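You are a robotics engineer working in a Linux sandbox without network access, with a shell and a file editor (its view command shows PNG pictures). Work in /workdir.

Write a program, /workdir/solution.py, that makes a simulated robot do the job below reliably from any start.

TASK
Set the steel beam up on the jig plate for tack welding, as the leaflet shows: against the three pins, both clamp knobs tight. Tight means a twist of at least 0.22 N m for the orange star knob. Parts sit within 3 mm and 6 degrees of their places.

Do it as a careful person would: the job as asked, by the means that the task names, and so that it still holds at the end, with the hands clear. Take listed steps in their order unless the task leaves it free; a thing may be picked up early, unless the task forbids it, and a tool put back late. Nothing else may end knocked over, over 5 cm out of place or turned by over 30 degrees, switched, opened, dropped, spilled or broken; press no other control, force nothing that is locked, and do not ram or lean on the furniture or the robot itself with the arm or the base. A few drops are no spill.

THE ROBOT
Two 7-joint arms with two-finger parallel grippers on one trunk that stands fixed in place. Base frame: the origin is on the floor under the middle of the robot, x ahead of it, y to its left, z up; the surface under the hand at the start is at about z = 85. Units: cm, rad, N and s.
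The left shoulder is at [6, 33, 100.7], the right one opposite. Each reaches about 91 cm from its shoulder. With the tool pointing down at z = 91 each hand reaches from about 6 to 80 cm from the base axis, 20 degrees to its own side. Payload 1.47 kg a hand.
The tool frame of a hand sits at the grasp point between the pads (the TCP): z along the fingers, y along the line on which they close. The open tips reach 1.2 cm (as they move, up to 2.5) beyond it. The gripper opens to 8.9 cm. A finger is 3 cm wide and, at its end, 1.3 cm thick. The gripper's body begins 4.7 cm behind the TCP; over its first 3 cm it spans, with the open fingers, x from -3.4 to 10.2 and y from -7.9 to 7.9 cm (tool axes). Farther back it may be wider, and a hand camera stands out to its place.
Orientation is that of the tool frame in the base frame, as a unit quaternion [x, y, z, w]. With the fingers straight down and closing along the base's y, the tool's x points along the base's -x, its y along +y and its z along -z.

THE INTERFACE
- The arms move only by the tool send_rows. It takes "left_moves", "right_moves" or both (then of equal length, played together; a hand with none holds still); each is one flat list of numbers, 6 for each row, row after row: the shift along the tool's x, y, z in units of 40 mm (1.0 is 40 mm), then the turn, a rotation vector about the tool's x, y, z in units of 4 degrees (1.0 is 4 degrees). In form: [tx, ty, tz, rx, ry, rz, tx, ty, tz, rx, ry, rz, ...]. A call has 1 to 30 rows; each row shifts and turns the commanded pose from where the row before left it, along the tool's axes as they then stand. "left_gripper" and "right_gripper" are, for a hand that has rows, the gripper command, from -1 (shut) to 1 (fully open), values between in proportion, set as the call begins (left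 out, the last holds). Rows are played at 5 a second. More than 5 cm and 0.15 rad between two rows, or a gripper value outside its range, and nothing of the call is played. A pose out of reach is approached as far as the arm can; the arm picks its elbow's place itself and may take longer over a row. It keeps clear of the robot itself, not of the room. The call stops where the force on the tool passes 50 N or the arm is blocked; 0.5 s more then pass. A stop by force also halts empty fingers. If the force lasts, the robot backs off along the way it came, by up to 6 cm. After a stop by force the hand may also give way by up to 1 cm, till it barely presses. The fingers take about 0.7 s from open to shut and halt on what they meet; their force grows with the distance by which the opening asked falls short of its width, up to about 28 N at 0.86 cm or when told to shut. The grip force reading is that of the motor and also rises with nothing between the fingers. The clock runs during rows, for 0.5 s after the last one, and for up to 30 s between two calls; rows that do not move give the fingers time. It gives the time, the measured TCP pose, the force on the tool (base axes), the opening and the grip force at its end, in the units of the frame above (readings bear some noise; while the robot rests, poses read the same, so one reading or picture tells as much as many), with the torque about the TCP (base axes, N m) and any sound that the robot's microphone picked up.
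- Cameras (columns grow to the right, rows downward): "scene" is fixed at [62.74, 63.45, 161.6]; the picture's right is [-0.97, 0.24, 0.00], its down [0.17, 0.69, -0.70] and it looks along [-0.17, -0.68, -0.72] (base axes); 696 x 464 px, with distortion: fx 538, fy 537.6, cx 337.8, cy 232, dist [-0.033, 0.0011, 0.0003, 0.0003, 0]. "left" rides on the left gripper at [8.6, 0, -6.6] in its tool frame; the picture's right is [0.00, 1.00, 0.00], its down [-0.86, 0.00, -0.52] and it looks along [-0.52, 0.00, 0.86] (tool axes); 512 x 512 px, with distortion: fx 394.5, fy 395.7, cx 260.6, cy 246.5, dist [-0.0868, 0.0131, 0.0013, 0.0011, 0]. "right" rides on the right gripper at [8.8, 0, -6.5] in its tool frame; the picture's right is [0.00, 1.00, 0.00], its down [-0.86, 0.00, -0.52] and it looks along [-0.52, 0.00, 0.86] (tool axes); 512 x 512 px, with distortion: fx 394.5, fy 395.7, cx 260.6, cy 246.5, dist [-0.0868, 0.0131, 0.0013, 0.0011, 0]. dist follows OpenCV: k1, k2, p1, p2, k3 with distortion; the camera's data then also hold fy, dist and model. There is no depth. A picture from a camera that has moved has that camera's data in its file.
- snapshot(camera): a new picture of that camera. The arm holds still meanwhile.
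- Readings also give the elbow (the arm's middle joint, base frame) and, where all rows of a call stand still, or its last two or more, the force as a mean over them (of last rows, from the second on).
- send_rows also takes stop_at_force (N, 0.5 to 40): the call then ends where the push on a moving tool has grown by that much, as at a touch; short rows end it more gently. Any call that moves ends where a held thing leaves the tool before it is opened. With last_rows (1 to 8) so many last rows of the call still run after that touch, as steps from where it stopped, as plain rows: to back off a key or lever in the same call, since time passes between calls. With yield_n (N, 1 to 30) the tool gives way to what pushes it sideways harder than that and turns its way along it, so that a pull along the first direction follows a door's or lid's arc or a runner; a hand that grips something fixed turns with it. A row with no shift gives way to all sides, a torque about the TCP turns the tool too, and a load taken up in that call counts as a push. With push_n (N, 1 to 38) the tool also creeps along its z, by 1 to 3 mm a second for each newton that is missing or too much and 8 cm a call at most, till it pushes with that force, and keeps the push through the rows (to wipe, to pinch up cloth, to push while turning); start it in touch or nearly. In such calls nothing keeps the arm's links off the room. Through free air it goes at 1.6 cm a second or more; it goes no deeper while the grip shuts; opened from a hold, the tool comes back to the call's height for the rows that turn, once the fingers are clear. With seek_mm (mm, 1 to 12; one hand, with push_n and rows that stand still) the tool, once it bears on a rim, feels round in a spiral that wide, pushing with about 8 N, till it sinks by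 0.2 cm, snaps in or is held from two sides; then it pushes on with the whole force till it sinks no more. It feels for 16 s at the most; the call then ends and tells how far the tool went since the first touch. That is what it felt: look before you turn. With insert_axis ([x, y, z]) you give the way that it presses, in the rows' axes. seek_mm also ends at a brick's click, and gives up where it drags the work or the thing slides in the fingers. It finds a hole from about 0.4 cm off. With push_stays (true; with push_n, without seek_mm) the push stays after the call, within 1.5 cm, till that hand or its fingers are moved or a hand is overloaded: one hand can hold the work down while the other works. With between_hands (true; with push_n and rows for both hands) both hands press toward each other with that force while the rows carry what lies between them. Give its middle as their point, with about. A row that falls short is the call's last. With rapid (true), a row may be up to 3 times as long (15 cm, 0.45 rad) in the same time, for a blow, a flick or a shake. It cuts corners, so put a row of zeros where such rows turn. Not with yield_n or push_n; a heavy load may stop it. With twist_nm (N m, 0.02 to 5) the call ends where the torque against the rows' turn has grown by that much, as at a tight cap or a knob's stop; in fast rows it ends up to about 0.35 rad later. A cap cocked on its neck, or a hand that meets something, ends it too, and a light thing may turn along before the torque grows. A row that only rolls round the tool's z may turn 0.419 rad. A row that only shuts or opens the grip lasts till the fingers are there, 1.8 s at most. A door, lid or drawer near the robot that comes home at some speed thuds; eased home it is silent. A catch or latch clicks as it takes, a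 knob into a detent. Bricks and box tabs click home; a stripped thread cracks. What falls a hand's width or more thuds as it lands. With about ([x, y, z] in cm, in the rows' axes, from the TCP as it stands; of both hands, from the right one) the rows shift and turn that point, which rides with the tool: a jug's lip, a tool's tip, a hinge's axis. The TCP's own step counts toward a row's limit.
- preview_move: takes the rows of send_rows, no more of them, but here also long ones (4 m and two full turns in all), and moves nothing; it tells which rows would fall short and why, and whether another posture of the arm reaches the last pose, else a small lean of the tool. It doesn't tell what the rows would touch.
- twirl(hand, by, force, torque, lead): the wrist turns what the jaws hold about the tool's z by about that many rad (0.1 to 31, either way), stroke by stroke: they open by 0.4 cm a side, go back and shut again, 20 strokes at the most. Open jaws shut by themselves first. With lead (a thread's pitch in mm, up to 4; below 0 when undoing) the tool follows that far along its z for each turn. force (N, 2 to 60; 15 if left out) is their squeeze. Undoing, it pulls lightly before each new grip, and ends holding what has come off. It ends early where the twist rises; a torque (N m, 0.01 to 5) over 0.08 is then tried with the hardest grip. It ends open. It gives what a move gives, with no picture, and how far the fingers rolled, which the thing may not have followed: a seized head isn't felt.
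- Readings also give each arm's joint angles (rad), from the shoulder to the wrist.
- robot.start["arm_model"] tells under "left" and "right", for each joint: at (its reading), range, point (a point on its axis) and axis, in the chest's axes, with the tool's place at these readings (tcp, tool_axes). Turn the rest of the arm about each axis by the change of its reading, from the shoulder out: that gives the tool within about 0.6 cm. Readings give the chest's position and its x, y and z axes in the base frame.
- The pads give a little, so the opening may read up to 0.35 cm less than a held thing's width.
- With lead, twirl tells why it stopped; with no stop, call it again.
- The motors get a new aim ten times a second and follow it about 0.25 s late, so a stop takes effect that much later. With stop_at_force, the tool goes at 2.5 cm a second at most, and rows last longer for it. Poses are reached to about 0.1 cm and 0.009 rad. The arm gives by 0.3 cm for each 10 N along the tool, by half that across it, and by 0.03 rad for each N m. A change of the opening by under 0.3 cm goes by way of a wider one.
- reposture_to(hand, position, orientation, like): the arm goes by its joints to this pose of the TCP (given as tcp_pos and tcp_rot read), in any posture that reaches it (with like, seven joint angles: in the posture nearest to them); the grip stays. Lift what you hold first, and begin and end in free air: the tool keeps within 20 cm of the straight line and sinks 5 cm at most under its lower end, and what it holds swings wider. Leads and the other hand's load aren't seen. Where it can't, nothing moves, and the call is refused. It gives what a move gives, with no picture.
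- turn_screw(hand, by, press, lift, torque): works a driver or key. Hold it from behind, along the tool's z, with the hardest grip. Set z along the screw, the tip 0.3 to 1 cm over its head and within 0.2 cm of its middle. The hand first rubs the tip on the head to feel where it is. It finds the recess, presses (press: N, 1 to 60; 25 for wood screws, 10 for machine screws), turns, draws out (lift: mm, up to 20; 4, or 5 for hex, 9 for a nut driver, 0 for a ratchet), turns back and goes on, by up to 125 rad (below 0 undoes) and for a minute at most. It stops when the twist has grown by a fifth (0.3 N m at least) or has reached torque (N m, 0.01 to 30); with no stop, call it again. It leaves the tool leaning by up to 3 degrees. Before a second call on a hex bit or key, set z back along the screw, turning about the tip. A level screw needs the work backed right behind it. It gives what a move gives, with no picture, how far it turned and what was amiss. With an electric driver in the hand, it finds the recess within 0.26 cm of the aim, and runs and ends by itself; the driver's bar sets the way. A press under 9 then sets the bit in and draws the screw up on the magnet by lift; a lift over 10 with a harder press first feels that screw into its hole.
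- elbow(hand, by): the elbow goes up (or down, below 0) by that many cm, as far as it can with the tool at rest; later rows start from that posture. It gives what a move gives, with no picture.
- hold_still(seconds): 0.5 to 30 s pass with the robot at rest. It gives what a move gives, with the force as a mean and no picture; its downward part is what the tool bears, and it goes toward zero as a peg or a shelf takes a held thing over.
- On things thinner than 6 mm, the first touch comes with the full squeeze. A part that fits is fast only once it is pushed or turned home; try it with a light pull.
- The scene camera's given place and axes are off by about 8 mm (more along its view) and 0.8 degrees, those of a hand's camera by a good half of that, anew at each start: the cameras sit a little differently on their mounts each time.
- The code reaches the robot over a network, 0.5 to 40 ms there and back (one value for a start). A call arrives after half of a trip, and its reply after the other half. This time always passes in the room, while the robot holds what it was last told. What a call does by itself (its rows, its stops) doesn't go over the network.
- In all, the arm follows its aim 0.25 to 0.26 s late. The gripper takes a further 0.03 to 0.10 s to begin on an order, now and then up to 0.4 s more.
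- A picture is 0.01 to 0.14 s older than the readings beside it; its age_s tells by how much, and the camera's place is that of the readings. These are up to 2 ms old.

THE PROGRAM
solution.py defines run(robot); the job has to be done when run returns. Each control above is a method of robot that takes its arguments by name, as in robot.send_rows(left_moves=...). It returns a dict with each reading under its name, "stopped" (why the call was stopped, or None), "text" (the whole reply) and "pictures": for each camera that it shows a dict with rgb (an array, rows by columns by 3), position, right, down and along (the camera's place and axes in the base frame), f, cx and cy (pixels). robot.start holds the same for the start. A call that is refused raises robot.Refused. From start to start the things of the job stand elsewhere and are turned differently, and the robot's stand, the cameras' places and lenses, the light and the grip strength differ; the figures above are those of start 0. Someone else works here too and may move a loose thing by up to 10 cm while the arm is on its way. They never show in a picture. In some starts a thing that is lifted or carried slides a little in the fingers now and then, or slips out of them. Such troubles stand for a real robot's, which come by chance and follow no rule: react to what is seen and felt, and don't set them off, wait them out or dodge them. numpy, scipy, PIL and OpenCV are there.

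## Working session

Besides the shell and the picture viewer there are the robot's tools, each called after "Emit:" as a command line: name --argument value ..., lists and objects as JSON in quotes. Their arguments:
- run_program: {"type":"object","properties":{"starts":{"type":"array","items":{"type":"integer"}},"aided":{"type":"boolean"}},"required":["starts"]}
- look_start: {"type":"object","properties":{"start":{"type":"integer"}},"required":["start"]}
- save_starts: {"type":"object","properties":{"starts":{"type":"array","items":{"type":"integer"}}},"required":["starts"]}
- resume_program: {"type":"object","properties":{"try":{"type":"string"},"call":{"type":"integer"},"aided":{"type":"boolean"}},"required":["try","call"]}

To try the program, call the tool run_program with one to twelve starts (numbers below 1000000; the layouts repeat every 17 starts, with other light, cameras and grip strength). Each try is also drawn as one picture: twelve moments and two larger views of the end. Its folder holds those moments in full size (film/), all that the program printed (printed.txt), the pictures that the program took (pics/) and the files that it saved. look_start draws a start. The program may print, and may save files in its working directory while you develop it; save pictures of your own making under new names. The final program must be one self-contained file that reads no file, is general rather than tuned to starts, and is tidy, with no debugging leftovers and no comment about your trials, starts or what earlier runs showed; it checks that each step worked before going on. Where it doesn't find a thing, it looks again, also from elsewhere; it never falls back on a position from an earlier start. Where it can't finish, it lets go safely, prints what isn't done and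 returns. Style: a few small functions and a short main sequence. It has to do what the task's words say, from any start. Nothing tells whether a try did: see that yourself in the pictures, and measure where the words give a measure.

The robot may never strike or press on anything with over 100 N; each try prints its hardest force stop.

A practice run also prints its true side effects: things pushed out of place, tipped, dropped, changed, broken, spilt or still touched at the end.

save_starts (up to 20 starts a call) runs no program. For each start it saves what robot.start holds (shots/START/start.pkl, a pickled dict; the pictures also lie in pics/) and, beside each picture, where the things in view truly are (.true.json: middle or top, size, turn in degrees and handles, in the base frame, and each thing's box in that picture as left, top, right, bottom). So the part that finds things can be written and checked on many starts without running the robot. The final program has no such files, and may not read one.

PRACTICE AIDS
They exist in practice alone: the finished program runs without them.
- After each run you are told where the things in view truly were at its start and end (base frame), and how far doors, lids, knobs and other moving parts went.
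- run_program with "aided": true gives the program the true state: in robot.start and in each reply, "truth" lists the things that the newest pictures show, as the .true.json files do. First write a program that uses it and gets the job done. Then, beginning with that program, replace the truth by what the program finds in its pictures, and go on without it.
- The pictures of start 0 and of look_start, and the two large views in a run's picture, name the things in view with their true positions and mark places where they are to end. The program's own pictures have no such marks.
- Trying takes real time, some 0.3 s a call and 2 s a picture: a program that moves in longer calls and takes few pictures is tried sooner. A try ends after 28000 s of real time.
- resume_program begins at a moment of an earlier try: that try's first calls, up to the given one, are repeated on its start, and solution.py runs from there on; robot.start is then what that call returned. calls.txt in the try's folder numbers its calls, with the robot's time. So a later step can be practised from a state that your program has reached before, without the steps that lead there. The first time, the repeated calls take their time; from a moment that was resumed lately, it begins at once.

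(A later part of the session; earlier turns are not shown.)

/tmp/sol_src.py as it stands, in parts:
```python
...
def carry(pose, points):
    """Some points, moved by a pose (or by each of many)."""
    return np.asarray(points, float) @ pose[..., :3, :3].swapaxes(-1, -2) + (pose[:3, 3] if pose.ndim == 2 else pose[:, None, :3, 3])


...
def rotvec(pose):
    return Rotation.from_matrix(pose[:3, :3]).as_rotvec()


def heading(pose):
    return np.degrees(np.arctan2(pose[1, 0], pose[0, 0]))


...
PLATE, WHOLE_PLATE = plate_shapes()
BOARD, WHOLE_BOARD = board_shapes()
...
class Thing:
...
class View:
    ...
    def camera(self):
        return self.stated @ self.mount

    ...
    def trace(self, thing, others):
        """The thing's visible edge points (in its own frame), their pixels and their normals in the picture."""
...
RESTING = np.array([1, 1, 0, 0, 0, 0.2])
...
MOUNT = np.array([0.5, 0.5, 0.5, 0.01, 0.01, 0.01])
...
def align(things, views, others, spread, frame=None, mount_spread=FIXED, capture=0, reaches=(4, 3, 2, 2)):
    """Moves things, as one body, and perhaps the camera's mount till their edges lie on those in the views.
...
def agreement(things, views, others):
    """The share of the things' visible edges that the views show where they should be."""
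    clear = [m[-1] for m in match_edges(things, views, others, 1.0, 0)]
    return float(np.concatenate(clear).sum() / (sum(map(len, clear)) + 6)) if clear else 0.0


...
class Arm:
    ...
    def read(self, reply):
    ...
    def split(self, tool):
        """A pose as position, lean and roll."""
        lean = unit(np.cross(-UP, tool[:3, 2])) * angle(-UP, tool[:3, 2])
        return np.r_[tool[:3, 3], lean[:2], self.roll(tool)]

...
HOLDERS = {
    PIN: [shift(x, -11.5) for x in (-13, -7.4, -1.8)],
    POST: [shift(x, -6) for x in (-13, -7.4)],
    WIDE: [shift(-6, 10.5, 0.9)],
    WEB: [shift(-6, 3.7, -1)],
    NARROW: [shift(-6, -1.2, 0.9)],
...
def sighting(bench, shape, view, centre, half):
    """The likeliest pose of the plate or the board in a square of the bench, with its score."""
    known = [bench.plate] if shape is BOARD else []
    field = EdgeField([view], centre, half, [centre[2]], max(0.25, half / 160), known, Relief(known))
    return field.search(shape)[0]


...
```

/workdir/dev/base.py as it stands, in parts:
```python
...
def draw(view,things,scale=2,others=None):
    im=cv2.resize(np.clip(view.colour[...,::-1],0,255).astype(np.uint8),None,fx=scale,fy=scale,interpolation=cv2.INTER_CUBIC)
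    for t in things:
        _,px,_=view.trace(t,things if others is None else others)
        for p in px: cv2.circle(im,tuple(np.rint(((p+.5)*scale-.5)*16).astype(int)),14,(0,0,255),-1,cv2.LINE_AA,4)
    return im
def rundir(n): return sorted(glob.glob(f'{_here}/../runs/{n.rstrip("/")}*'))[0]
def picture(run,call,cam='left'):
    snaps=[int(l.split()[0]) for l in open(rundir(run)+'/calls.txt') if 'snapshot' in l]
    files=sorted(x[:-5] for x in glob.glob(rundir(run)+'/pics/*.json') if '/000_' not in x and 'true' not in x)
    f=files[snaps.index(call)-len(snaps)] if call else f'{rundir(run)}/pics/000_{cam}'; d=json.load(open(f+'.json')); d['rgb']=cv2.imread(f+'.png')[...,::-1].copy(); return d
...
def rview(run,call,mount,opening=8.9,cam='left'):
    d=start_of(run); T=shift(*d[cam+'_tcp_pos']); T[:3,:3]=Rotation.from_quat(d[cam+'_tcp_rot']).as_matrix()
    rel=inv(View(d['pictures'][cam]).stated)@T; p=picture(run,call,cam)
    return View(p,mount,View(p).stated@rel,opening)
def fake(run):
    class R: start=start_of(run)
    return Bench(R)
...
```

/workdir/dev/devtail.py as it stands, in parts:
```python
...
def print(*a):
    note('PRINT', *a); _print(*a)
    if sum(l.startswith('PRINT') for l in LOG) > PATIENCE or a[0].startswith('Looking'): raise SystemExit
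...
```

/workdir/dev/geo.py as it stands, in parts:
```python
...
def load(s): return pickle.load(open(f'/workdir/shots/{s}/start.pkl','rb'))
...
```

View /workdir/runs/022_start63/film.png

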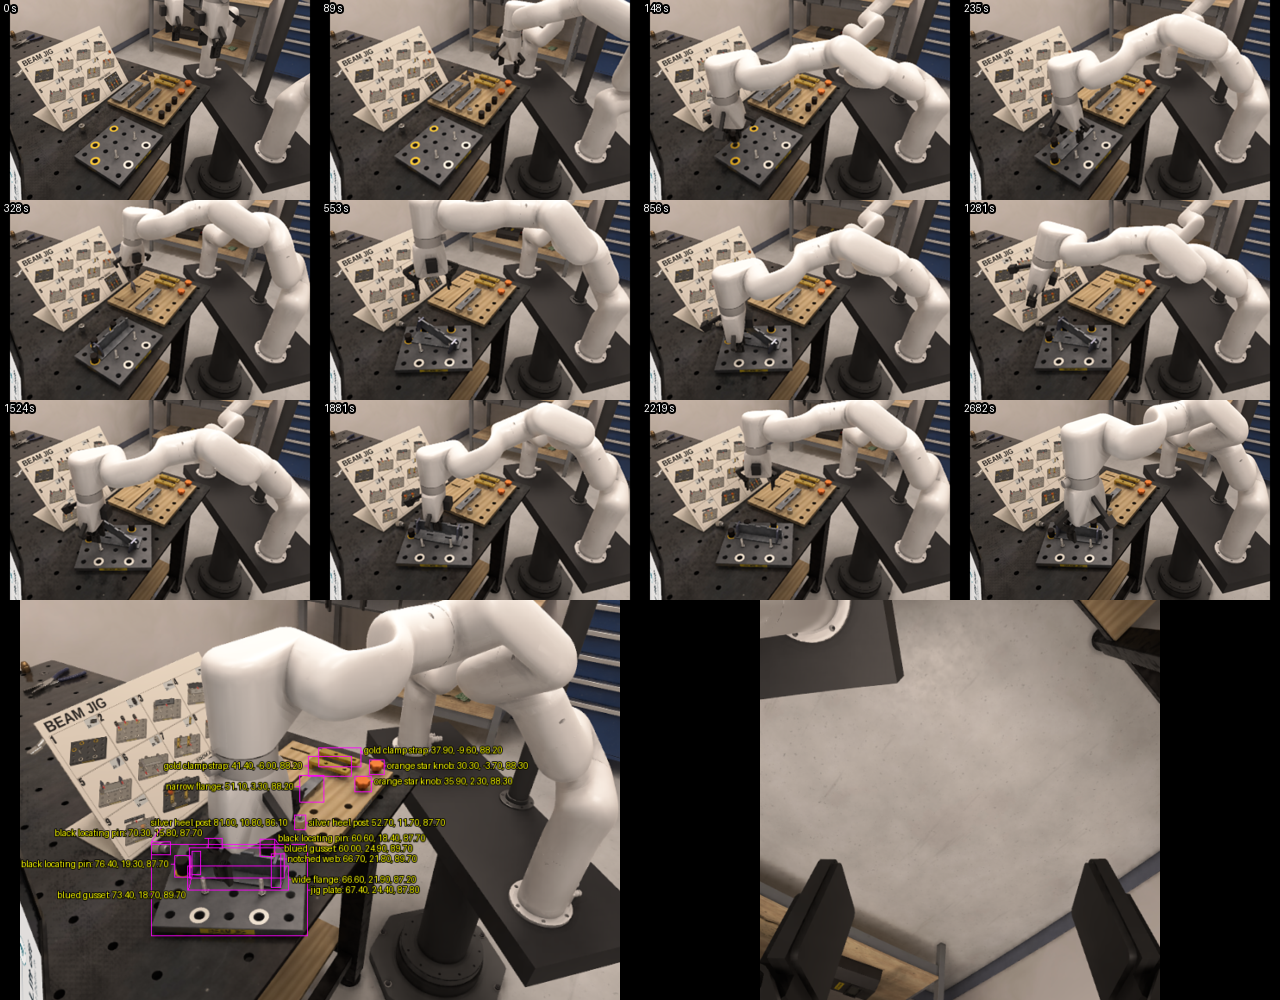

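```bash
cd /workdir/dev; for f in ../runs/02[012]*/log.txt; do awk -v f=$(basename $(dirname $f)) '/^=== step/{s=$4" "$5} /^      #/{c=$1} /^load/{n=split($0,a,"px "); split(a[2],b," "); if (b[1]>=4) print f,c,s,$0}' $f; done | cut -c1-170; echo; ./lg 022_start61 | grep -v '^verify' | cut -c1-150 | sed -n '8,48p'
```

```text
020_start38 #104 wide flange load [-0.23  0.04  0.43] [ 0.01  7.01 -0.07] px 30.76 0.17 0.67
020_start38 #157 gusset call load [-0.31  0.02 -0.05] [-0.04 -1.02  0.04] px 6.50 0.50 0.75
020_start38 #177 gusset call load [0.22 0.03 0.15] [-0.06  0.49  0.06] px 6.19 0.46 0.84
020_start42 #119 wide flange load [-0.14 -0.    0.03] [ 0.02 -0.91  0.51] px 4.99 0.49 0.89
021_start34 #213 web call load [-0.34  0.04  0.82] [ 0.01 -6.32  0.11] px 27.60 0.31 0.56
021_start34 #635 star knob load [-0.44  0.02  0.21] [ 0.04 -3.15 -0.03] px 4.11 0.30 0.75
021_start39 #111 locating pin load [-0.1  -0.02 -0.07] [ 0.01 -0.84  0.  ] px 4.07 0.15 0.68
021_start39 #198 gusset call load [-0.13 -0.07 -0.15] [ 0.17  0.67 -0.1 ] px 6.03 0.11 0.78
021_start39 #217 gusset call load [-0.23 -0.09  0.  ] [ 0.19 -0.49 -0.14] px 5.46 0.07 0.59
021_start39 #286 clamp strap load [ 0.02 -0.02 -0.1 ] [-0.01 -1.69  0.06] px 4.35 0.51 0.67
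021_start39 #507 star knob load [-0.35 -0.03  0.19] [-0.02  0.85 -0.01] px 4.58 0.21 0.58
021_start39 #613 narrow flange load [ 0.04 -0.01  0.02] [-0.01  0.45  0.18] px nan 0.73 0.81
021_start45 #65 locating pin load [-0.1   0.02  1.64] [-0.02  2.75 -0.  ] px 27.97 0.14 0.57
022_start52 #63 locating pin load [-0.02  0.01  0.35] [-0.01  1.68 -0.  ] px 6.46 0.14 0.73
022_start52 #116 web call load [0.21 0.02 0.14] [ 0.02 -0.24  0.21] px 9.35 0.29 0.73
022_start53 #150 wide flange load [-0.01 -0.03  0.29] [-0.02  0.13  0.35] px 5.28 0.51 0.80
022_start53 #294 star knob load [-2.13  0.01 -0.66] [  0.   -38.92   0.  ] px 34.83 0.19 0.26
022_start57 #90 locating pin load [-2.05 -0.03  1.11] [  0.03 -40.32   0.03] px 36.96 0.09 0.75
022_start57 #223 clamp strap load [-0.02 -0.01  0.31] [-0.   -0.4   0.16] px 6.50 0.21 0.81
022_start57 #252 star knob load [1.71 0.   0.58] [-0.04 48.88  0.04] px 46.00 0.23 0.38
022_start57 #254 star knob load [-1.99 -0.   -0.23] [ -0.   -46.03  -0.01] px 44.66 0.09 0.21
022_start57 #337 star knob load [-0.41  0.    0.16] [-0.02 -2.66  0.01] px 4.33 0.21 0.73
022_start61 #170 locating pin load [0.18 0.03 1.68] [ -0.02 -17.43   0.04] px 40.84 0.32 0.57
022_start61 #172 locating pin load [-0.24  0.02  2.03] [-0.04  3.03  0.02] px 28.07 0.08 0.31
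022_start61 #282 locating pin load [-0.12  0.04 -0.07] [-0.04 -0.12  0.05] px 5.09 0.20 0.50
022_start61 #300 wide flange load [-0.11  0.11  0.21] [-0.1  -0.42  0.2 ] px 5.55 0.10 0.87
022_start61 #316 web call load [-0.02  0.13 -0.  ] [ 0.08 -0.03  0.61] px 7.44 0.12 0.62
022_start61 #374 heel post load [-0.04  0.12 -0.03] [-0.02  0.52  0.  ] px 4.74 0.24 0.63
022_start61 #388 heel post load [-0.02  0.13 -0.  ] [0.02 0.18 0.  ] px 4.90 0.23 0.62
022_start61 #405 clamp strap load [ 0.05  0.14 -0.08] [0.03 0.79 0.39] px 5.58 0.28 0.78
022_start61 #422 clamp strap load [-0.02  0.13 -0.05] [0.01 0.4  0.57] px 5.30 0.32 0.83
022_start61 #444 star knob load [-0.3   0.07  0.12] [ 0.01 -0.09  0.01] px 5.11 0.19 0.42
022_start63 #145 gusset call load [-0.77 -0.01 -1.45] [  0.02 -18.59  -0.02] px 33.24 0.47 0.51
022_start63 #184 gusset call load [-0.24  0.01 -0.21] [-0.02 -0.47  0.05] px 9.21 0.60 0.59
022_start64 #161 heel post load [-0.04  0.08 -0.11] [-0.04 -0.13  0.  ] px 4.51 0.26 0.60
022_start64 #264 narrow flange load [ 0.14 -0.04  0.02] [ 0.01 -0.51 -0.14] px 4.84 0.48 0.80
022_start65 #109 wide flange load [-0.11 -0.03  0.26] [0.01 0.63 0.26] px 4.38 0.49 0.73
022_start65 #400 star knob load [ 0.16 -0.01  0.17] [-0.    2.77  0.  ] px 5.23 0.21 0.79

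candidates star knob ((0.75 [32.75 -5.78 88.22]) (0.74 [32.76 -5.77 88.21]))
examine star knob [32.76 -5.99 88.31] tilt 0.00 (0.50 0.45 0.45) True
examine star knob [ 65.66 -13.05  87.18] tilt 53.00 (0.25 0.24) True
examine star knob [ 66.29 -12.93  87.7 ] tilt 62.10 (0.29) True
examine star knob [32.5  -5.82 88.57] tilt 39.40 (0.24) True
candidates star knob ((0.40 [67.63 -9.03 88.33]) (0.39 [67.74 -9.93 87.85]))
candidates star knob ((0.39 [ 66.54 -11.89  87.25]) (0.39 [ 66.56 -11.59  87.38]))
candidates star knob ((0.35 [86.25  6.59 87.4 ]) (0.35 [85.51  7.5  86.71]))
candidates star knob ((0.36 [54.26 -2.81 89.19]) (0.34 [52.71 -2.01 88.39]))
candidates star knob ((0.41 [56.83 14.6  86.97]) (0.35 [56.14 14.83 87.05]))
candidates star knob ((0.47 [57.69 -2.82 88.78]) (0.46 [57.47 -3.05 88.8 ]))
examine star knob [57.29 -2.34 88.96] tilt 52.60 (0.31) True
examine star knob [ 68.36 -10.81  88.12] tilt 90.46 (0.30) True
candidates star knob ((0.76 [32.78 -5.92 88.31]) (0.74 [32.79 -5.94 88.32]))
examine star knob [32.76 -6.01 88.31] tilt 0.00 (0.51 0.49 0.49) True
pull ((-5 -2.50) [-2.3   1.93  0.  ]) expect [72.62 19.4  86.91] -128.80
pulled [ 20.  -31.1   2.3] [-3.26  1.87  0.44] [ 72.79  24.6   91.41  -2.28  -4.24 234.23]
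relocate jig plate [74.37 17.51 86.91] -134.48 0.11
relocate jig plate [72.94 18.87 86.91] -131.13 0.96
jig () ()
=== step 0 locating pin call 128 t 432.80 cpu 224.11
plan locating pin left 2.13 width 2.46 final [ 52.55  12.62  90.47 -20.     0.14 113.22] NoneType
take locating pin [-0.28 -0.04  0.  ] 0.81
gripped [-0.01 -0.06 -0.  ] 2.48 [-0.5  0.9  1. ] False
load [-0.07  0.06  0.06] [-0.03  2.22  0.  ] px 2.50 0.26 0.60
lined up [0.02 0.04 0.38] [-0.15 -0.3  -0.05] False
lower [0.06 0.09 0.  ] [ 0.3  0.2 -0.3] True
confirm locating pin [-0.01  0.08  0.06] [ 0.32  0.29 -0.  ] 0.88
=== step 1 locating pin call 144 t 458.20 cpu 227.10
plan locating pin left 1.25 width 2.46 final [ 48.41   8.22  90.26  -4.98  -4.91 164.87] NoneType
take locating pin [-0.19 -0.11  0.  ] 0.81
gripped [-0.03  0.    0.03] 2.50 [0.9 0.4 0.5] False
load [-0.11  0.08  0.05] [-0.01 -0.52 -0.  ] px 3.21 0.25 0.62
lined up [-0.03  0.02  0.19] [ 0.25  0.24 -0.17] False
lower [ 0.1   0.01 -0.01] [ 0.4 -0.1  0.5] True
confirm locating pin [0.05 0.14 0.04] [ 2.27  0.54 -0.  ] 0.80
=== step 2 locating pin call 162 t 483.90 cpu 229.76
plan locating pin left 1.74 width 2.46 final [ 44.25   4.46  90.39  -9.97  -9.83 171.31] NoneType
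take locating pin [-0.13 -0.17  0.  ] 0.88
gripped [ 0.05 -0.1   0.  ] 2.48 [-0.3  0.   0.6] False
load [0.18 0.03 1.68] [ -0.02 -17.43   0.04] px 40.84 0.32 0.57
```

```bash
cd /workdir/dev; ./lg 022_start61 | grep -v '^verify' | cut -c1-150 | sed -n '1,7p;48,215p' | grep -v '^lined\|^gripped\|^relocate'; cat > t31.py <<'EOF'
from base import *
run='022_start62'
b=fake(run)
v=rview(run,3,np.eye(4))
pose=sighting(b,PLATE,v,np.array([63.6,14.2,86.9]),34)
print(pose[0],pose[1][:3,3],heading(pose[1]))
t=Thing(PLATE,pose[1]); im1=draw(v,[t],1.5)
align([t],[v],[],np.array([1,1,.5,.02,.02,.1]),reaches=(6,4,3,2)); print(t.pose[:3,3],agreement([t],[v],[]))
cv2.imwrite('/workdir/pics/a.png',np.hstack([im1,draw(v,[t],1.5)]))
EOF
OMP_NUM_THREADS=1 python t31.py
```

```text
find_big jig plate [74.27 17.39 87.32] -134.39 0.55
calibrate [74.26 17.66 86.9 ] -134.51 [-0.04 -0.15  1.19] [-0.13  0.09 -0.45] (0.97 0.94 0.97)
feel 86.91 [-0.3  0.5 -0.1] [ 70.72  21.17  89.35   0.    -0.   275.72]
calibrate [74.29 17.65 86.91] -135.52 [ 0.27 -0.01  1.15] [ 0.39 -1.01  1.03] (0.97 0.97 0.95 0.97)
find_big parts board [51.32 -5.28 86.99] 44.44 0.89
line -20.10 38.28 -19.70
line 17.50 73.49 16.90
load [0.18 0.03 1.68] [ -0.02 -17.43   0.04] px 40.84 0.32 0.57
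load [-0.24  0.02  2.03] [-0.04  3.03  0.02] px 28.07 0.08 0.31
lower [ 0.05 -0.12  0.2 ] [-1.2 -0.4  5.3] False
confirm locating pin [-0.02  0.04  0.  ] [-0.04  0.02  0.  ] 0.09
confirm locating pin [ 0.12 -0.11  0.  ] [ 0.   -0.53  0.  ] 0.10
PRINT Trying again: the locating pin does not sit in its place.
jig (( pin 0.86) ( pin 0.85)) ()
candidates locating pin ((0.65 [76.91 25.66 88.12]) (0.62 [76.91 25.66 88.13]))
examine locating pin [76.78 25.67 88.1 ] tilt 90.00 (0.63 0.62) True
=== step 2 locating pin call 209 t 588.50 cpu 260.86
plan locating pin left 19.45 width 4.40  [ 76.57  24.86  89.82  29.17  -7.01 263.06] ndarray
take locating pin [0.11 0.18 0.  ] 0.75
PRINT Trying again: the locating pin does not come free.
lay down [ 0.31 -7.97  1.21] [ 46.14   0.63  90.18  -0.    -0.   173.45]
load [ 0.1   0.07 -0.18] [-0.03  0.06  0.14] px 3.88 0.24 0.65
lower [0.19 0.05 0.07] [-0.2 -0.2  0. ] True
jig (( pin 0.83) ( pin 0.77)) ()
candidates locating pin ((0.74 [46.25  0.67 88.22]) (0.73 [46.25  0.67 88.22]))
examine locating pin [46.22  0.65 88.37] tilt 91.07 (0.46 0.37) True
examine locating pin [47.15  1.69 88.22] tilt 90.00 (0.41 0.41) True
examine locating pin [47.18  1.76 88.35] tilt 39.41 (0.26) True
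candidates locating pin ((0.77 [46.32  0.63 88.2 ]) (0.76 [46.32  0.62 88.2 ]))
examine locating pin [46.2   0.69 88.22] tilt 90.00 (0.59 0.54) True
=== step 2 locating pin call 273 t 763.40 cpu 336.39
plan locating pin left 13.04 width 2.46 final [ 48.01   2.48  90.06 -31.62  32.02  80.62] NoneType
take locating pin [0.01 0.01 0.  ] 0.77
load [-0.12  0.04 -0.07] [-0.04 -0.12  0.05] px 5.09 0.20 0.50
lower [0.07 0.1  1.42] [-0.3  0.2 -0.4] True
push {'seek_mm': 4} [81.38 24.79 86.98] [ 0.1  0.7 -0.4]
lower [-0.15  0.23  0.06] [ 0.3 -0.2  0.6] True
confirm locating pin [-0.12 -0.09  0.07] [-0.67  1.55 -0.  ] 0.78
=== step 3 wide flange call 292 t 797.30 cpu 340.24
plan wide flange left 2.17 width 5.60 final [ 62.53  -9.02  90.43   9.83  -9.96 261.24] NoneType
take wide flange [0.04 0.05 0.  ] 0.78
load [-0.11  0.11  0.21] [-0.1  -0.42  0.2 ] px 5.55 0.10 0.87
lower [ 0.05 -0.1  -0.18] [ 0.7 -0.7 -2.1] True
slide [ 0.29  3.51 -0.16] [-0.3  2.3 -2.8] True
slide [-0.07  3.49 -0.12] [-0.7 -0.2 -3.7] True
confirm wide flange [ 0.    0.01 -0.22] [-0.23  0.1  -0.13] 0.89
=== step 4 web call 309 t 827.00 cpu 343.78
plan web left 1.65 width 0.60 final [ 57.97  -3.97  90.58   9.82  -9.98 259.94] NoneType
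take web [ 0.04 -0.01  0.  ] 0.82
load [-0.02  0.13 -0.  ] [ 0.08 -0.03  0.61] px 7.44 0.12 0.62
lower [ 0.03 -0.09 -0.06] [ 0.4 -0.2 -1.7] True
slide [-0.03  3.56  0.58] [-6.1  4.1 -1.6] False
slide [-0.09  3.56  0.57] [-6.5  1.1 -2.2] True
confirm web [-0.08  0.06 -0.03] [-0.04  0.1   0.24] 0.86
=== step 5 gusset call 325 t 856.60 cpu 349.20
plan gusset left 2.62 width 0.60 final [ 52.38 -17.17  91.56 -14.25 -14.04 181.81] NoneType
take gusset [0.01 0.01 0.  ] 0.84
load [0.04 0.04 0.03] [-0.05  0.37  0.05] px 1.62 0.43 0.62
lower [ 0.07 -0.03  0.28] [ 0.  -0.4 -0.4] True
push {} [80.6  22.15 89.63] [-2.2  0.6  9.4]
lower [ 0.16 -0.    0.22] [ 0.1 -0.6  0.1] True
lower [-0.11 -0.08 -0.5 ] [1.1 2.5 0.1] False
confirm gusset [-0.08  0.01 -0.02] [ 0.06  1.14 -0.6 ] 0.81
=== step 6 gusset call 349 t 894.80 cpu 352.98
plan gusset left 0.82 width 0.60 final [ 49.19 -21.1   91.35  -5.05  -4.85 185.27] NoneType
take gusset [ 0.07 -0.02  0.  ] 0.77
load [-0.04  0.13  0.04] [-0.12 -0.07  0.13] px 3.82 0.08 0.67
lower [ 0.06 -0.   -0.51] [ 1.   1.8 -0.6] False
confirm gusset [-0.01  0.04 -0.01] [ 0.69  1.15 -0.15] 0.84
=== step 7 heel post call 366 t 921.70 cpu 355.86
plan heel post left 0.01 width 2.30 final [ 56.35   8.05  89.79  -0.     0.   160.96] NoneType
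take heel post [-0.18 -0.02  0.  ] 0.78
load [-0.04  0.12 -0.03] [-0.02  0.52  0.  ] px 4.74 0.24 0.63
lower [0.01 0.   0.02] [1.4 2.5 0.8] True
confirm heel post [-0.01  0.05  0.08] [0.3  0.31 0.  ] 0.79
=== step 8 heel post call 380 t 944.70 cpu 359.55
plan heel post left 0.04 width 2.30 final [ 52.34   4.14  89.79  -0.     0.   151.51] NoneType
take heel post [-0.14 -0.03  0.  ] 0.77
load [-0.02  0.13 -0.  ] [0.02 0.18 0.  ] px 4.90 0.23 0.62
lower [0.07 0.06 1.17] [-1.   0.2  0.2] True
push {'seek_mm': 4} [63.84 19.89 86.91] [0.5 0.1 0.5]
lower [-0.06  0.01 -0.01] [-1.2  0.2 -0.4] True
confirm heel post [-0.02  0.03  0.07] [ 0.07  0.43 -0.  ] 0.80
=== step 9 clamp strap call 398 t 971.50 cpu 362.90
plan clamp strap left 0.09 width 2.16 final [ 44.97  -9.63  90.4   -0.     0.   182.22] NoneType
take clamp strap [-0.05 -0.05  0.  ] 0.70
load [ 0.05  0.14 -0.08] [0.03 0.79 0.39] px 5.58 0.28 0.78
lower [-0.05 -0.07  0.13] [-1.1 -1.1 -0.7] True
confirm clamp strap [ 0.05 -0.13 -0.09] [ 0.15 -0.79 -0.25] 0.67
=== step 10 clamp strap call 414 t 998.10 cpu 366.52
plan clamp strap left 0.12 width 2.16 final [ 41.42 -13.12  90.4   -0.     0.   186.96] NoneType
take clamp strap [-0.03 -0.13  0.  ] 0.78
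load [-0.02  0.13 -0.05] [0.01 0.4  0.57] px 5.30 0.32 0.83
lower [0.03 0.03 0.12] [ 0.2 -1.1  0.4] True
confirm clamp strap [-0.05 -0.03  0.02] [ 1.05  0.29 -0.49] 0.75
jig (( pin 0.60) ( pin 0.73) (post 0.60) (post 0.62) (ange 0.69) (web 0.60) (sset 0.45) (sset 0.58) (trap 0.49) (trap 0.54) ( pin 0.56)) ([-0.02  0.01
beam off [0.17 0.02 0.  ] -0.15
=== step 11 star knob call 435 t 1033.90 cpu 373.51
plan star knob left 0.58 width 3.35 final [ 39.48  -1.2   89.94  -0.    -0.   270.37] NoneType
take star knob [ 0.   -0.22  0.  ] 0.58
load [-0.3   0.07  0.12] [ 0.01 -0.09  0.01] px 5.11 0.19 0.42
lower [-0.12 -0.22  0.56] [-0.2  0.3 -0.2] True
confirm star knob [0.05 0.   0.06] [-0.6   2.22 38.26] 0.60
=== step 12 star knob call 453 t 1200.20 cpu 379.48
plan star knob left 0.39 width 3.35 final [ 32.74  -6.04  89.94   0.     0.   108.5 ] NoneType
take star knob [0. 0. 0.] 0.30
PRINT Trying again: the star knob is not where it was.
jig (( pin 0.71) ( pin 0.71) (post 0.39) (post 0.52) (ange 0.73) (web 0.61) (sset 0.48) (sset 0.59) (trap 0.57) (trap 0.54) (knob 0.65) ( pin 0.57)) (
candidates star knob ((0.80 [32.81 -5.95 88.39]) (0.80 [32.82 -5.96 88.39]))
examine star knob [32.76 -6.06 88.37] tilt 4.24 (0.53 0.47 0.47) True
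=== step 12 star knob call 480 t 1281.00 cpu 414.65
plan star knob left 1.10 width 3.35 final [ 32.79  -5.94  89.99  -4.13   0.99 109.62] NoneType
take star knob [-0.05  0.11  0.  ] 0.58
PRINT Trying again: the star knob slipped from the fingers.
jig (( pin 0.61) ( pin 0.73) (post 0.38) (post 0.56) (ange 0.64) (web 0.60) (sset 0.48) (sset 0.60) (trap 0.44) (trap 0.70) (knob 0.58) ( pin 0.54)) (
candidates star knob ((0.49 [56.71  7.73 88.81]) (0.41 [56.66  7.75 88.72]))
examine star knob [56.73  7.61 88.85] tilt 156.31 (0.37) True
candidates star knob ((0.46 [56.74  7.66 88.82]) (0.41 [56.69  7.73 88.6 ]))
examine star knob [56.73  7.64 88.85] tilt 160.01 (0.42) True
candidates star knob ((0.53 [56.8   7.77 88.81]) (0.52 [56.8   7.77 88.81]))
examine star knob [56.69  7.63 88.78] tilt 157.87 (0.39) True
candidates star knob ((0.37 [75.45 12.05 91.84]) (0.28 [75.67 11.77 91.49]))
candidates star knob ((0.34 [85.01  6.52 86.12]) (0.33 [85.2   7.04 86.61]))
candidates star knob ((0.34 [38.24  2.62 88.74]) (0.33 [50.29  0.89 88.7 ]))
candidates star knob ((0.43 [ 66.26 -12.38  87.74]) (0.41 [ 65.38 -13.23  87.81]))
examine star knob [ 66.53 -12.75  87.66] tilt 61.47 (0.30 0.20) True
=== step 12 star knob call 578 t 1628.90 cpu 604.97
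rough ((-1.63 left 3.20 [ 56.71   7.63  89.53  -0.     0.   330.01]))
take star knob [0. 0. 0.] 0.16
PRINT Trying again: the star knob is not where it was.
jig (( pin 0.74) ( pin 0.81) (post 0.56) (post 0.64) (ange 0.71) (web 0.65) (sset 0.51) (sset 0.63) (trap 0.48) (trap 0.66) (knob 0.60) ( pin 0.57)) (
candidates star knob ((0.49 [56.75  7.68 88.75]) (0.47 [56.75  7.63 88.78]))
examine star knob [56.73  7.61 88.86] tilt 158.28 (0.40) True
examine star knob [56.28  7.78 87.95] tilt 31.06 (0.45) False
candidates star knob ((0.46 [56.74  7.66 88.82]) (0.39 [56.68  7.74 88.56]))
examine star knob [56.74  7.64 88.83] tilt 158.36 (0.39) True
candidates star knob ((0.51 [56.81  7.79 88.77]) (0.51 [56.81  7.79 88.78]))
examine star knob [56.74  7.62 88.81] tilt 158.18 (0.39) True
candidates star knob ((0.38 [38.32  2.58 88.84]) (0.34 [42.43 -9.64 90.78]))
0.21942857142857142 [63.85 15.7  86.9 ] -45.70867273180865
[63.69 15.38 87.57] 0.3326448227753908
```

View /workdir/pics/a.png

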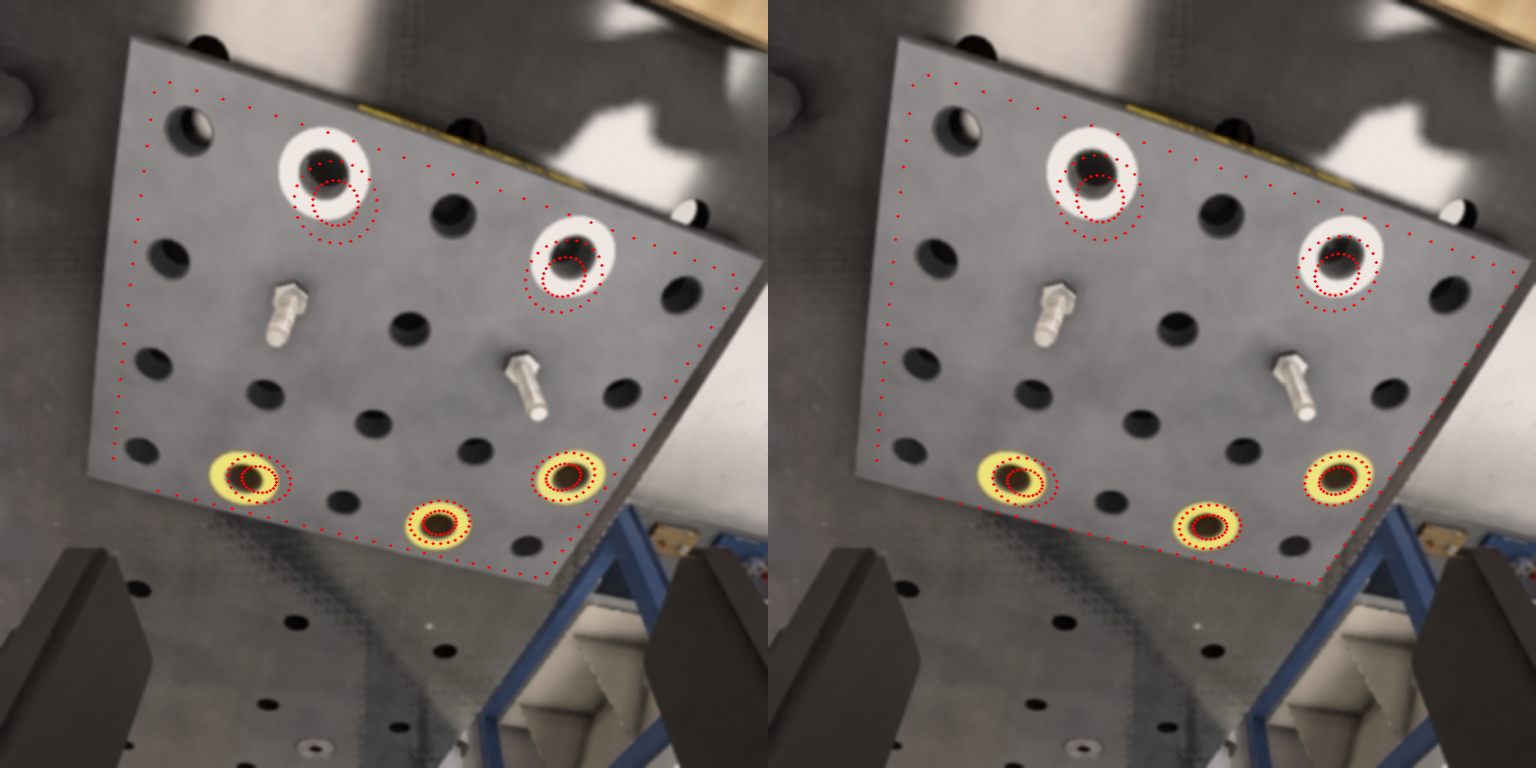

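```bash
cd /workdir/dev; cat sheet.py; ls ../runs/022_start61/o*.jpg | xargs -n1 basename | tr '\n' ' ' | cut -c1-900; echo; grep -h '^calibrate' ../runs/02[12]*/log.txt | cut -c1-110
```

```text
import sys,cv2,glob,numpy as np
run=glob.glob('/workdir/runs/'+sys.argv[1]+'*')[0]; box=[int(x) for x in sys.argv[2].split(',')]; ims=[]
for c in sys.argv[3:]:
    im=cv2.imread(f'{run}/o{int(c):03d}.jpg')[box[1]:box[3],box[0]:box[2]]; im=(255*(im/255.)**.7).astype(np.uint8); cv2.putText(im,c,(5,20),0,.7,(0,255,0),2); ims.append(im)
n=max(1,min(len(ims),2000//ims[0].shape[1]))
while len(ims)%n: ims.append(ims[0]*0)
cv2.imwrite('/workdir/pics/a.png',np.vstack([np.hstack(ims[i:i+n]) for i in range(0,len(ims),n)]))
o025.jpg o031.jpg o037.jpg o043.jpg o097.jpg o103.jpg o117.jpg o130.jpg o137.jpg o144.jpg o146.jpg o153.jpg o162.jpg o164.jpg o170.jpg o172.jpg o180.jpg o184.jpg o209.jpg o211.jpg o218.jpg o247.jpg o253.jpg o259.jpg o273.jpg o275.jpg o282.jpg o292.jpg o294.jpg o300.jpg o309.jpg o311.jpg o316.jpg o325.jpg o327.jpg o333.jpg o349.jpg o351.jpg o357.jpg o366.jpg o368.jpg o374.jpg o380.jpg o382.jpg o388.jpg o398.jpg o400.jpg o405.jpg o414.jpg o416.jpg o422.jpg o431.jpg o437.jpg o444.jpg o453.jpg o455.jpg o480.jpg o482.jpg o512.jpg o526.jpg o540.jpg o578.jpg o581.jpg o606.jpg o612.jpg o626.jpg o640.jpg o662.jpg o668.jpg o700.jpg o716.jpg o722.jpg o758.jpg o809.jpg o823.jpg o875.jpg o891.jpg o917.jpg o923.jpg 

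calibrate [67.14 10.62 86.9 ] -134.90 [0.11 0.   0.41] [-0.44  0.36 -0.14] (0.93 0.94 0.98)
calibrate [67.14 10.61 86.92] -135.13 [0.19 0.09 0.37] [-0.16  0.05  0.22] (0.94 0.94 0.98 0.97)
calibrate [69.13 24.69 86.9 ] 105.67 [0.3  0.17 0.08] [-1.04 -0.64 -0.29] (0.97 0.96 0.97)
calibrate [69.13 24.69 86.9 ] 105.92 [0.24 0.17 0.08] [-1.06 -0.42 -0.68] (0.97 0.95 0.97 0.97)
calibrate [77.99 17.03 86.9 ] 132.44 [0.23 0.21 0.67] [-0.06 -1.21  1.01] (0.96 0.95 0.97)
calibrate [77.98 17.03 86.89] 132.85 [0.09 0.23 0.68] [ 0.01 -0.69  0.42] (0.93 0.95 0.96 0.97)
calibrate [63.54 14.18 86.9 ] -46.20 [ 0.34 -0.14 -0.77] [-0.6  -0.63  0.27] (0.98 0.96 0.98)
calibrate [63.54 14.18 86.9 ] -46.13 [ 0.31 -0.17 -0.77] [-0.7  -0.54  0.16] (0.98 0.95 0.98 0.97)
calibrate [67.2  10.61 86.9 ] -135.94 [ 0.05  0.23 -0.39] [-0.65 -0.55  1.5 ] (0.96 0.97 0.98)
calibrate [67.2  10.62 86.91] -135.17 [-0.16  0.31 -0.43] [-0.38  0.2   0.35] (0.98 0.97 0.98 0.97)
calibrate [69.02 24.63 86.9 ] 105.70 [ 0.08  0.04 -0.55] [0.42 0.6  0.73] (0.98 0.95 0.97)
calibrate [69.02 24.63 86.9 ] 105.88 [ 0.03  0.06 -0.55] [0.5  0.8  0.49] (0.98 0.95 0.97 0.98)
calibrate [77.74 21.2  86.9 ] -135.02 [ 0.   -0.17  0.03] [-0.25 -0.82  0.06] (0.97 0.96 0.98)
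calibrate [77.74 21.2  86.89] -134.95 [-0.02 -0.15  0.03] [-0.15 -0.73 -0.04] (0.97 0.96 0.98 0.97)
calibrate [73.78 21.28 86.9 ] -112.89 [-0.11 -0.23  0.5 ] [ 0.13  1.4  -0.59] (0.94 0.94 0.96)
calibrate [73.79 21.28 86.9 ] -113.06 [-0.06 -0.23  0.5 ] [ 0.16  1.2  -0.36] (0.94 0.96 0.97 0.97)
calibrate [73.89 14.07 86.9 ] 58.19 [ 0.11 -0.03  0.88] [-0.96 -0.31  1.2 ] (0.96 0.97 0.96)
calibrate [73.89 14.07 86.9 ] 58.46 [0.03 0.01 0.87] [-0.81 -0.    0.83] (0.96 0.98 0.97 0.98)
calibrate [72.36 33.88 86.9 ] 39.53 [-0.24  0.1  -0.37] [-0.04 -0.28 -0.08] (0.97 0.96 0.97)
calibrate [72.36 33.88 86.9 ] 39.34 [-0.2   0.15 -0.37] [ 0.14 -0.45  0.2 ] (0.97 0.97 0.97 0.98)
calibrate [74.26 17.66 86.9 ] -134.51 [-0.04 -0.15  1.19] [-0.13  0.09 -0.45] (0.97 0.94 0.97)
calibrate [74.29 17.65 86.91] -135.52 [ 0.27 -0.01  1.15] [ 0.39 -1.01  1.03] (0.97 0.97 0.95 0.97)
calibrate [66.65 26.37 86.9 ] -137.55 [ 0.1  -0.04  0.41] [-0.77 -0.24  0.43] (0.98 0.94 0.96)
calibrate [66.65 26.36 86.89] -136.92 [-0.05  0.01  0.41] [-0.58  0.35 -0.49] (0.98 0.94 0.97 0.97)
calibrate [66.54 31.94 86.9 ] 133.51 [-0.6  -0.45  0.25] [-1.23  1.35 -1.5 ] (0.94 0.95 0.95)
calibrate [66.55 31.94 86.92] 132.27 [-0.25 -0.34  0.2 ] [-0.81  0.07  0.27] (0.95 0.95 0.92 0.97)
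calibrate [74.28 24.79 86.9 ] -135.13 [ 0.39  0.05 -0.23] [-0.18  0.46 -0.45] (0.97 0.94 0.96)
calibrate [74.28 24.79 86.91] -134.98 [ 0.36  0.05 -0.24] [-0.2   0.55 -0.68] (0.97 0.94 0.96 0.98)
calibrate [70.68 21.21 86.9 ] -135.29 [ 0.11  0.14 -0.95] [ 0.19 -0.15 -0.22] (0.98 0.96 0.97)
calibrate [70.68 21.2  86.87] -134.94 [ 0.03  0.19 -0.93] [ 0.4   0.15 -0.75] (0.98 0.96 0.97 0.97)
```

```bash
cd /workdir/dev; cat > t31.py <<'EOF'
from base import *
run='022_start62'
b=fake(run); m=np.eye(4)
p=picture(run,3); print({k:v for k,v in p.items() if k!='rgb'})
vs=[rview(run,c,m) for c in (3,9,11,13,17)]
for v in vs[:2]:
  for dz in (-3,-2,-1,0,1,2,3):
    t0=time.time(); s,pose=sighting(b,PLATE,v,np.array([63.6,14.2,86.9+dz]),34)
    t=Thing(PLATE,pose); align([t],[v],[],np.array([1,1,.5,.02,.02,.1]),reaches=(6,4,3,2)); print(dz,round(s,2),t.pose[:3,3],heading(t.pose),agreement([t],[v],[]),time.time()-t0)
EOF
OMP_NUM_THREADS=1 python t31.py
```

```text
{'position': [57.19, 2.27, 110.15], 'right': [-0.8863, 0.4631, 0.0048], 'down': [0.3991, 0.7583, 0.5154], 'along': [0.2351, 0.4587, -0.8569], 'f': 394.5, 'cx': 260.6, 'cy': 246.5, 'fy': 395.7, 'dist': [-0.0868, 0.0131, 0.0013, 0.0011, 0], 'model': 'radial', 'age_s': 0.05}
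-3 0.15 [60.55 21.35 83.79] 103.1968357762428 0.15641712872395402 1.0761876106262207
-2 0.17 [66.62 22.54 84.82] -150.83188594672237 0.21266318810074483 1.0251226425170898
-1 0.17 [66.22 21.66 85.92] -150.9070727553285 0.20906300257174407 1.049189805984497
0 0.22 [63.69 15.38 87.57] -45.28909540001285 0.3326448227753908 1.0182595252990723
1 0.4 [63.43 14.35 88.39] -45.82257505126158 0.9774547174206466 1.035280466079712
2 0.46 [63.43 14.34 88.4 ] -45.81930338779228 0.977454337667487 0.9055118560791016
3 0.26 [63.03 13.24 89.93] -45.80801600523469 0.33177499854793774 0.9861955642700195
-3 0.18 [66.86 22.51 83.97] -151.0840152022096 0.26987865021028584 1.0996179580688477
-2 0.16 [66.77 22.36 84.28] -151.11989303325916 0.27180795348018694 1.0940098762512207
-1 0.23 [63.84 15.87 86.81] -45.3562622733306 0.4331397262988297 1.1418492794036865
0 0.34 [63.42 14.59 88.4 ] -45.815251295126956 0.9767299017078134 1.0128021240234375
1 0.47 [63.41 14.58 88.43] -45.81841958027033 0.9767268376470365 1.0054011344909668
2 0.5 [63.4  14.57 88.47] -45.82563203787357 0.976720756043258 0.9203615188598633
3 0.39 [63.4  14.55 88.5 ] -45.82100028140509 0.976712622031216 0.9055068492889404
```

```bash
cd /workdir/dev; cat > t32.py <<'EOF'
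from base import *
run=sys.argv[1]
SH={s.name:s for s in (PLATE,BOARD,*HOLDERS)}
log=open(rundir(run)+'/log.txt').read().split('\n')
snaps=[int(l.split()[0][1:]) for l in log if ' snapshot ' in l]
ages={int(l.split()[0][1:]):float(l.split()[-1]) for l in log if ' snapshot ' in l}
d=pickle.load(open(sorted(glob.glob(rundir(run)+'/o*.pkl'))[0],'rb'))
m=d['mount'].copy(); plate=Thing(PLATE,d['things'][0][1])
last=int(sys.argv[2])
vs={c:rview(run,c,m) for c in snaps if c<last}
vs={c:v for c,v in vs.items() if len(v.trace(plate,[])[0])>0.55*len(PLATE.points)}
def rep(): print('mount',m[:3,3],100*rotvec(m),'plate',plate.pose[:3,3],round(heading(plate.pose),2),'near y',round(carry(m,[0,3.3,10.5])[0],3), 'near', carry(m,[0,3.3,10.5])-[0,3.3,10.5])
def per():
  for c,v in vs.items():
    t=Thing(PLATE,plate.pose.copy()); align([t],[v],[],np.array([1,1,1,0,0,.2]),capture=6)
    print(c,ages[c],'cam',v.camera[:3,3],'off tool',(inv(v.tool)[:3,:3]@(t.pose-plate.pose)[:3,3]),'rot %.2f'%heading(inv(plate.pose)@t.pose),'%.2f'%agreement([t],[v],[]))
rep(); per()
for _ in range(3): align([plate],list(vs.values()),[],RESTING,mount_spread=MOUNT)
rep(); per()
EOF
OMP_NUM_THREADS=1 python t32.py 022_start61 118
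```

```text
mount [ 0.27 -0.01  1.15] [ 0.39 -1.01  1.03] plate [74.29 17.65 86.91] -135.52 near y 0.127 near [ 0.13 -0.05  1.16]
3 0.121 cam [ 66.2    3.63 108.76] off tool [-0.03 -0.02  0.02] rot 0.02 0.97
5 0.115 cam [ 82.15  15.37 111.81] off tool [-0.    0.02 -0.  ] rot 0.03 0.97
7 0.095 cam [ 73.5   30.94 108.86] off tool [ 0.03 -0.02  0.01] rot -0.07 0.97
13 0.107 cam [ 70.96  39.77 121.  ] off tool [-0.03  0.01 -0.  ] rot -0.05 0.97
19 0.096 cam [ 36.97 -16.91 117.81] off tool [ 0.06 -0.32  0.15] rot 0.09 0.94
45 0.127 cam [ 59.88  -1.99 109.83] off tool [-0.03 -0.    0.03] rot -0.03 0.97
47 0.097 cam [ 73.8   -4.68 113.17] off tool [ 0.03 -0.09  0.08] rot 0.07 0.97
49 0.123 cam [ 81.13  13.05 113.05] off tool [ 0.13  0.04 -0.05] rot 0.03 0.95
51 0.123 cam [ 69.77  21.46 109.95] off tool [0.02 0.09 0.03] rot 0.01 0.97
57 0.105 cam [ 68.53 -11.29 113.02] off tool [ 0.04 -0.14  0.13] rot 0.05 0.96
59 0.105 cam [ 54.95  -7.16 110.15] off tool [-0.07 -0.07  0.12] rot 0.07 0.96
61 0.099 cam [ 68.41   5.85 108.19] off tool [-0.04  0.11  0.02] rot -0.08 0.96
63 0.096 cam [ 82.12   5.45 113.33] off tool [-0.08 -0.05  0.03] rot 0.02 0.98
65 0.109 cam [ 86.43  24.12 113.36] off tool [ 0.03 -0.08  0.04] rot 0.10 0.97
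67 0.102 cam [ 74.75  30.44 108.19] off tool [ 0.12  0.05 -0.  ] rot -0.01 0.97
75 0.106 cam [ 44.45   3.46 110.73] off tool [ 0.16 -0.08  0.1 ] rot 0.04 0.96
77 0.125 cam [ 63.56  15.71 110.93] off tool [ 0.11  0.05 -0.07] rot 0.01 0.98
83 0.101 cam [ 78.75  17.36 112.16] off tool [-0.03  0.11  0.02] rot 0.01 0.97
85 0.11 cam [ 80.48  36.4  112.39] off tool [-0.13 -0.    0.09] rot -0.03 0.97
87 0.126 cam [ 66.01  41.39 110.99] off tool [ 0.03 -0.13  0.06] rot 0.03 0.97
mount [ 0.11 -0.11  1.17] [-0.05 -0.48  0.32] plate [74.26 17.65 86.91] -135.03 near y 0.045 near [ 0.05 -0.11  1.17]
3 0.121 cam [ 66.33   3.5  108.7 ] off tool [-0.05 -0.04  0.01] rot 0.04 0.98
5 0.115 cam [ 82.28  15.51 111.75] off tool [-0.01  0.    0.01] rot 0.01 0.97
7 0.095 cam [ 73.35  31.02 108.78] off tool [ 0.01 -0.02  0.  ] rot -0.07 0.97
13 0.107 cam [ 70.82  39.86 120.89] off tool [-0.08  0.08 -0.07] rot -0.08 0.97
19 0.096 cam [ 37.01 -17.08 117.74] off tool [ 0.06 -0.02 -0.05] rot 0.11 0.94
45 0.127 cam [ 59.93  -2.16 109.77] off tool [ 0.03  0.03 -0.03] rot 0.05 0.97
47 0.097 cam [ 73.99  -4.68 113.15] off tool [-0.04 -0.03  0.05] rot 0.03 0.97
49 0.123 cam [ 81.17  13.22 112.97] off tool [ 0.02  0.01 -0.  ] rot -0.05 0.96
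51 0.123 cam [ 69.61  21.5  109.86] off tool [-0.    0.    0.06] rot 0.00 0.97
57 0.105 cam [ 68.72 -11.31 112.99] off tool [-0.04 -0.03  0.05] rot 0.01 0.96
59 0.105 cam [ 54.97  -7.34 110.08] off tool [ 0.06  0.01 -0.01] rot 0.07 0.96
61 0.099 cam [ 68.49   5.68 108.14] off tool [0.   0.04 0.03] rot -0.03 0.96
63 0.096 cam [ 82.31   5.48 113.33] off tool [-0.02 -0.    0.01] rot -0.01 0.98
65 0.109 cam [ 86.46  24.29 113.28] off tool [-0.   -0.01 -0.01] rot 0.02 0.97
67 0.102 cam [ 74.59  30.46 108.07] off tool [ 0.02  0.02 -0.  ] rot -0.04 0.96
75 0.106 cam [ 44.49   3.28 110.66] off tool [ 0.12  0.06 -0.02] rot 0.06 0.96
77 0.125 cam [ 63.65  15.56 110.86] off tool [ 0.   -0.04 -0.04] rot -0.00 0.98
83 0.101 cam [ 78.93  17.42 112.11] off tool [-0.    0.02  0.05] rot 0.03 0.97
85 0.11 cam [ 80.46  36.58 112.31] off tool [-0.05  0.03  0.05] rot -0.00 0.98
87 0.126 cam [ 65.83  41.39 110.92] off tool [ 0.   -0.03 -0.01] rot 0.01 0.97
```

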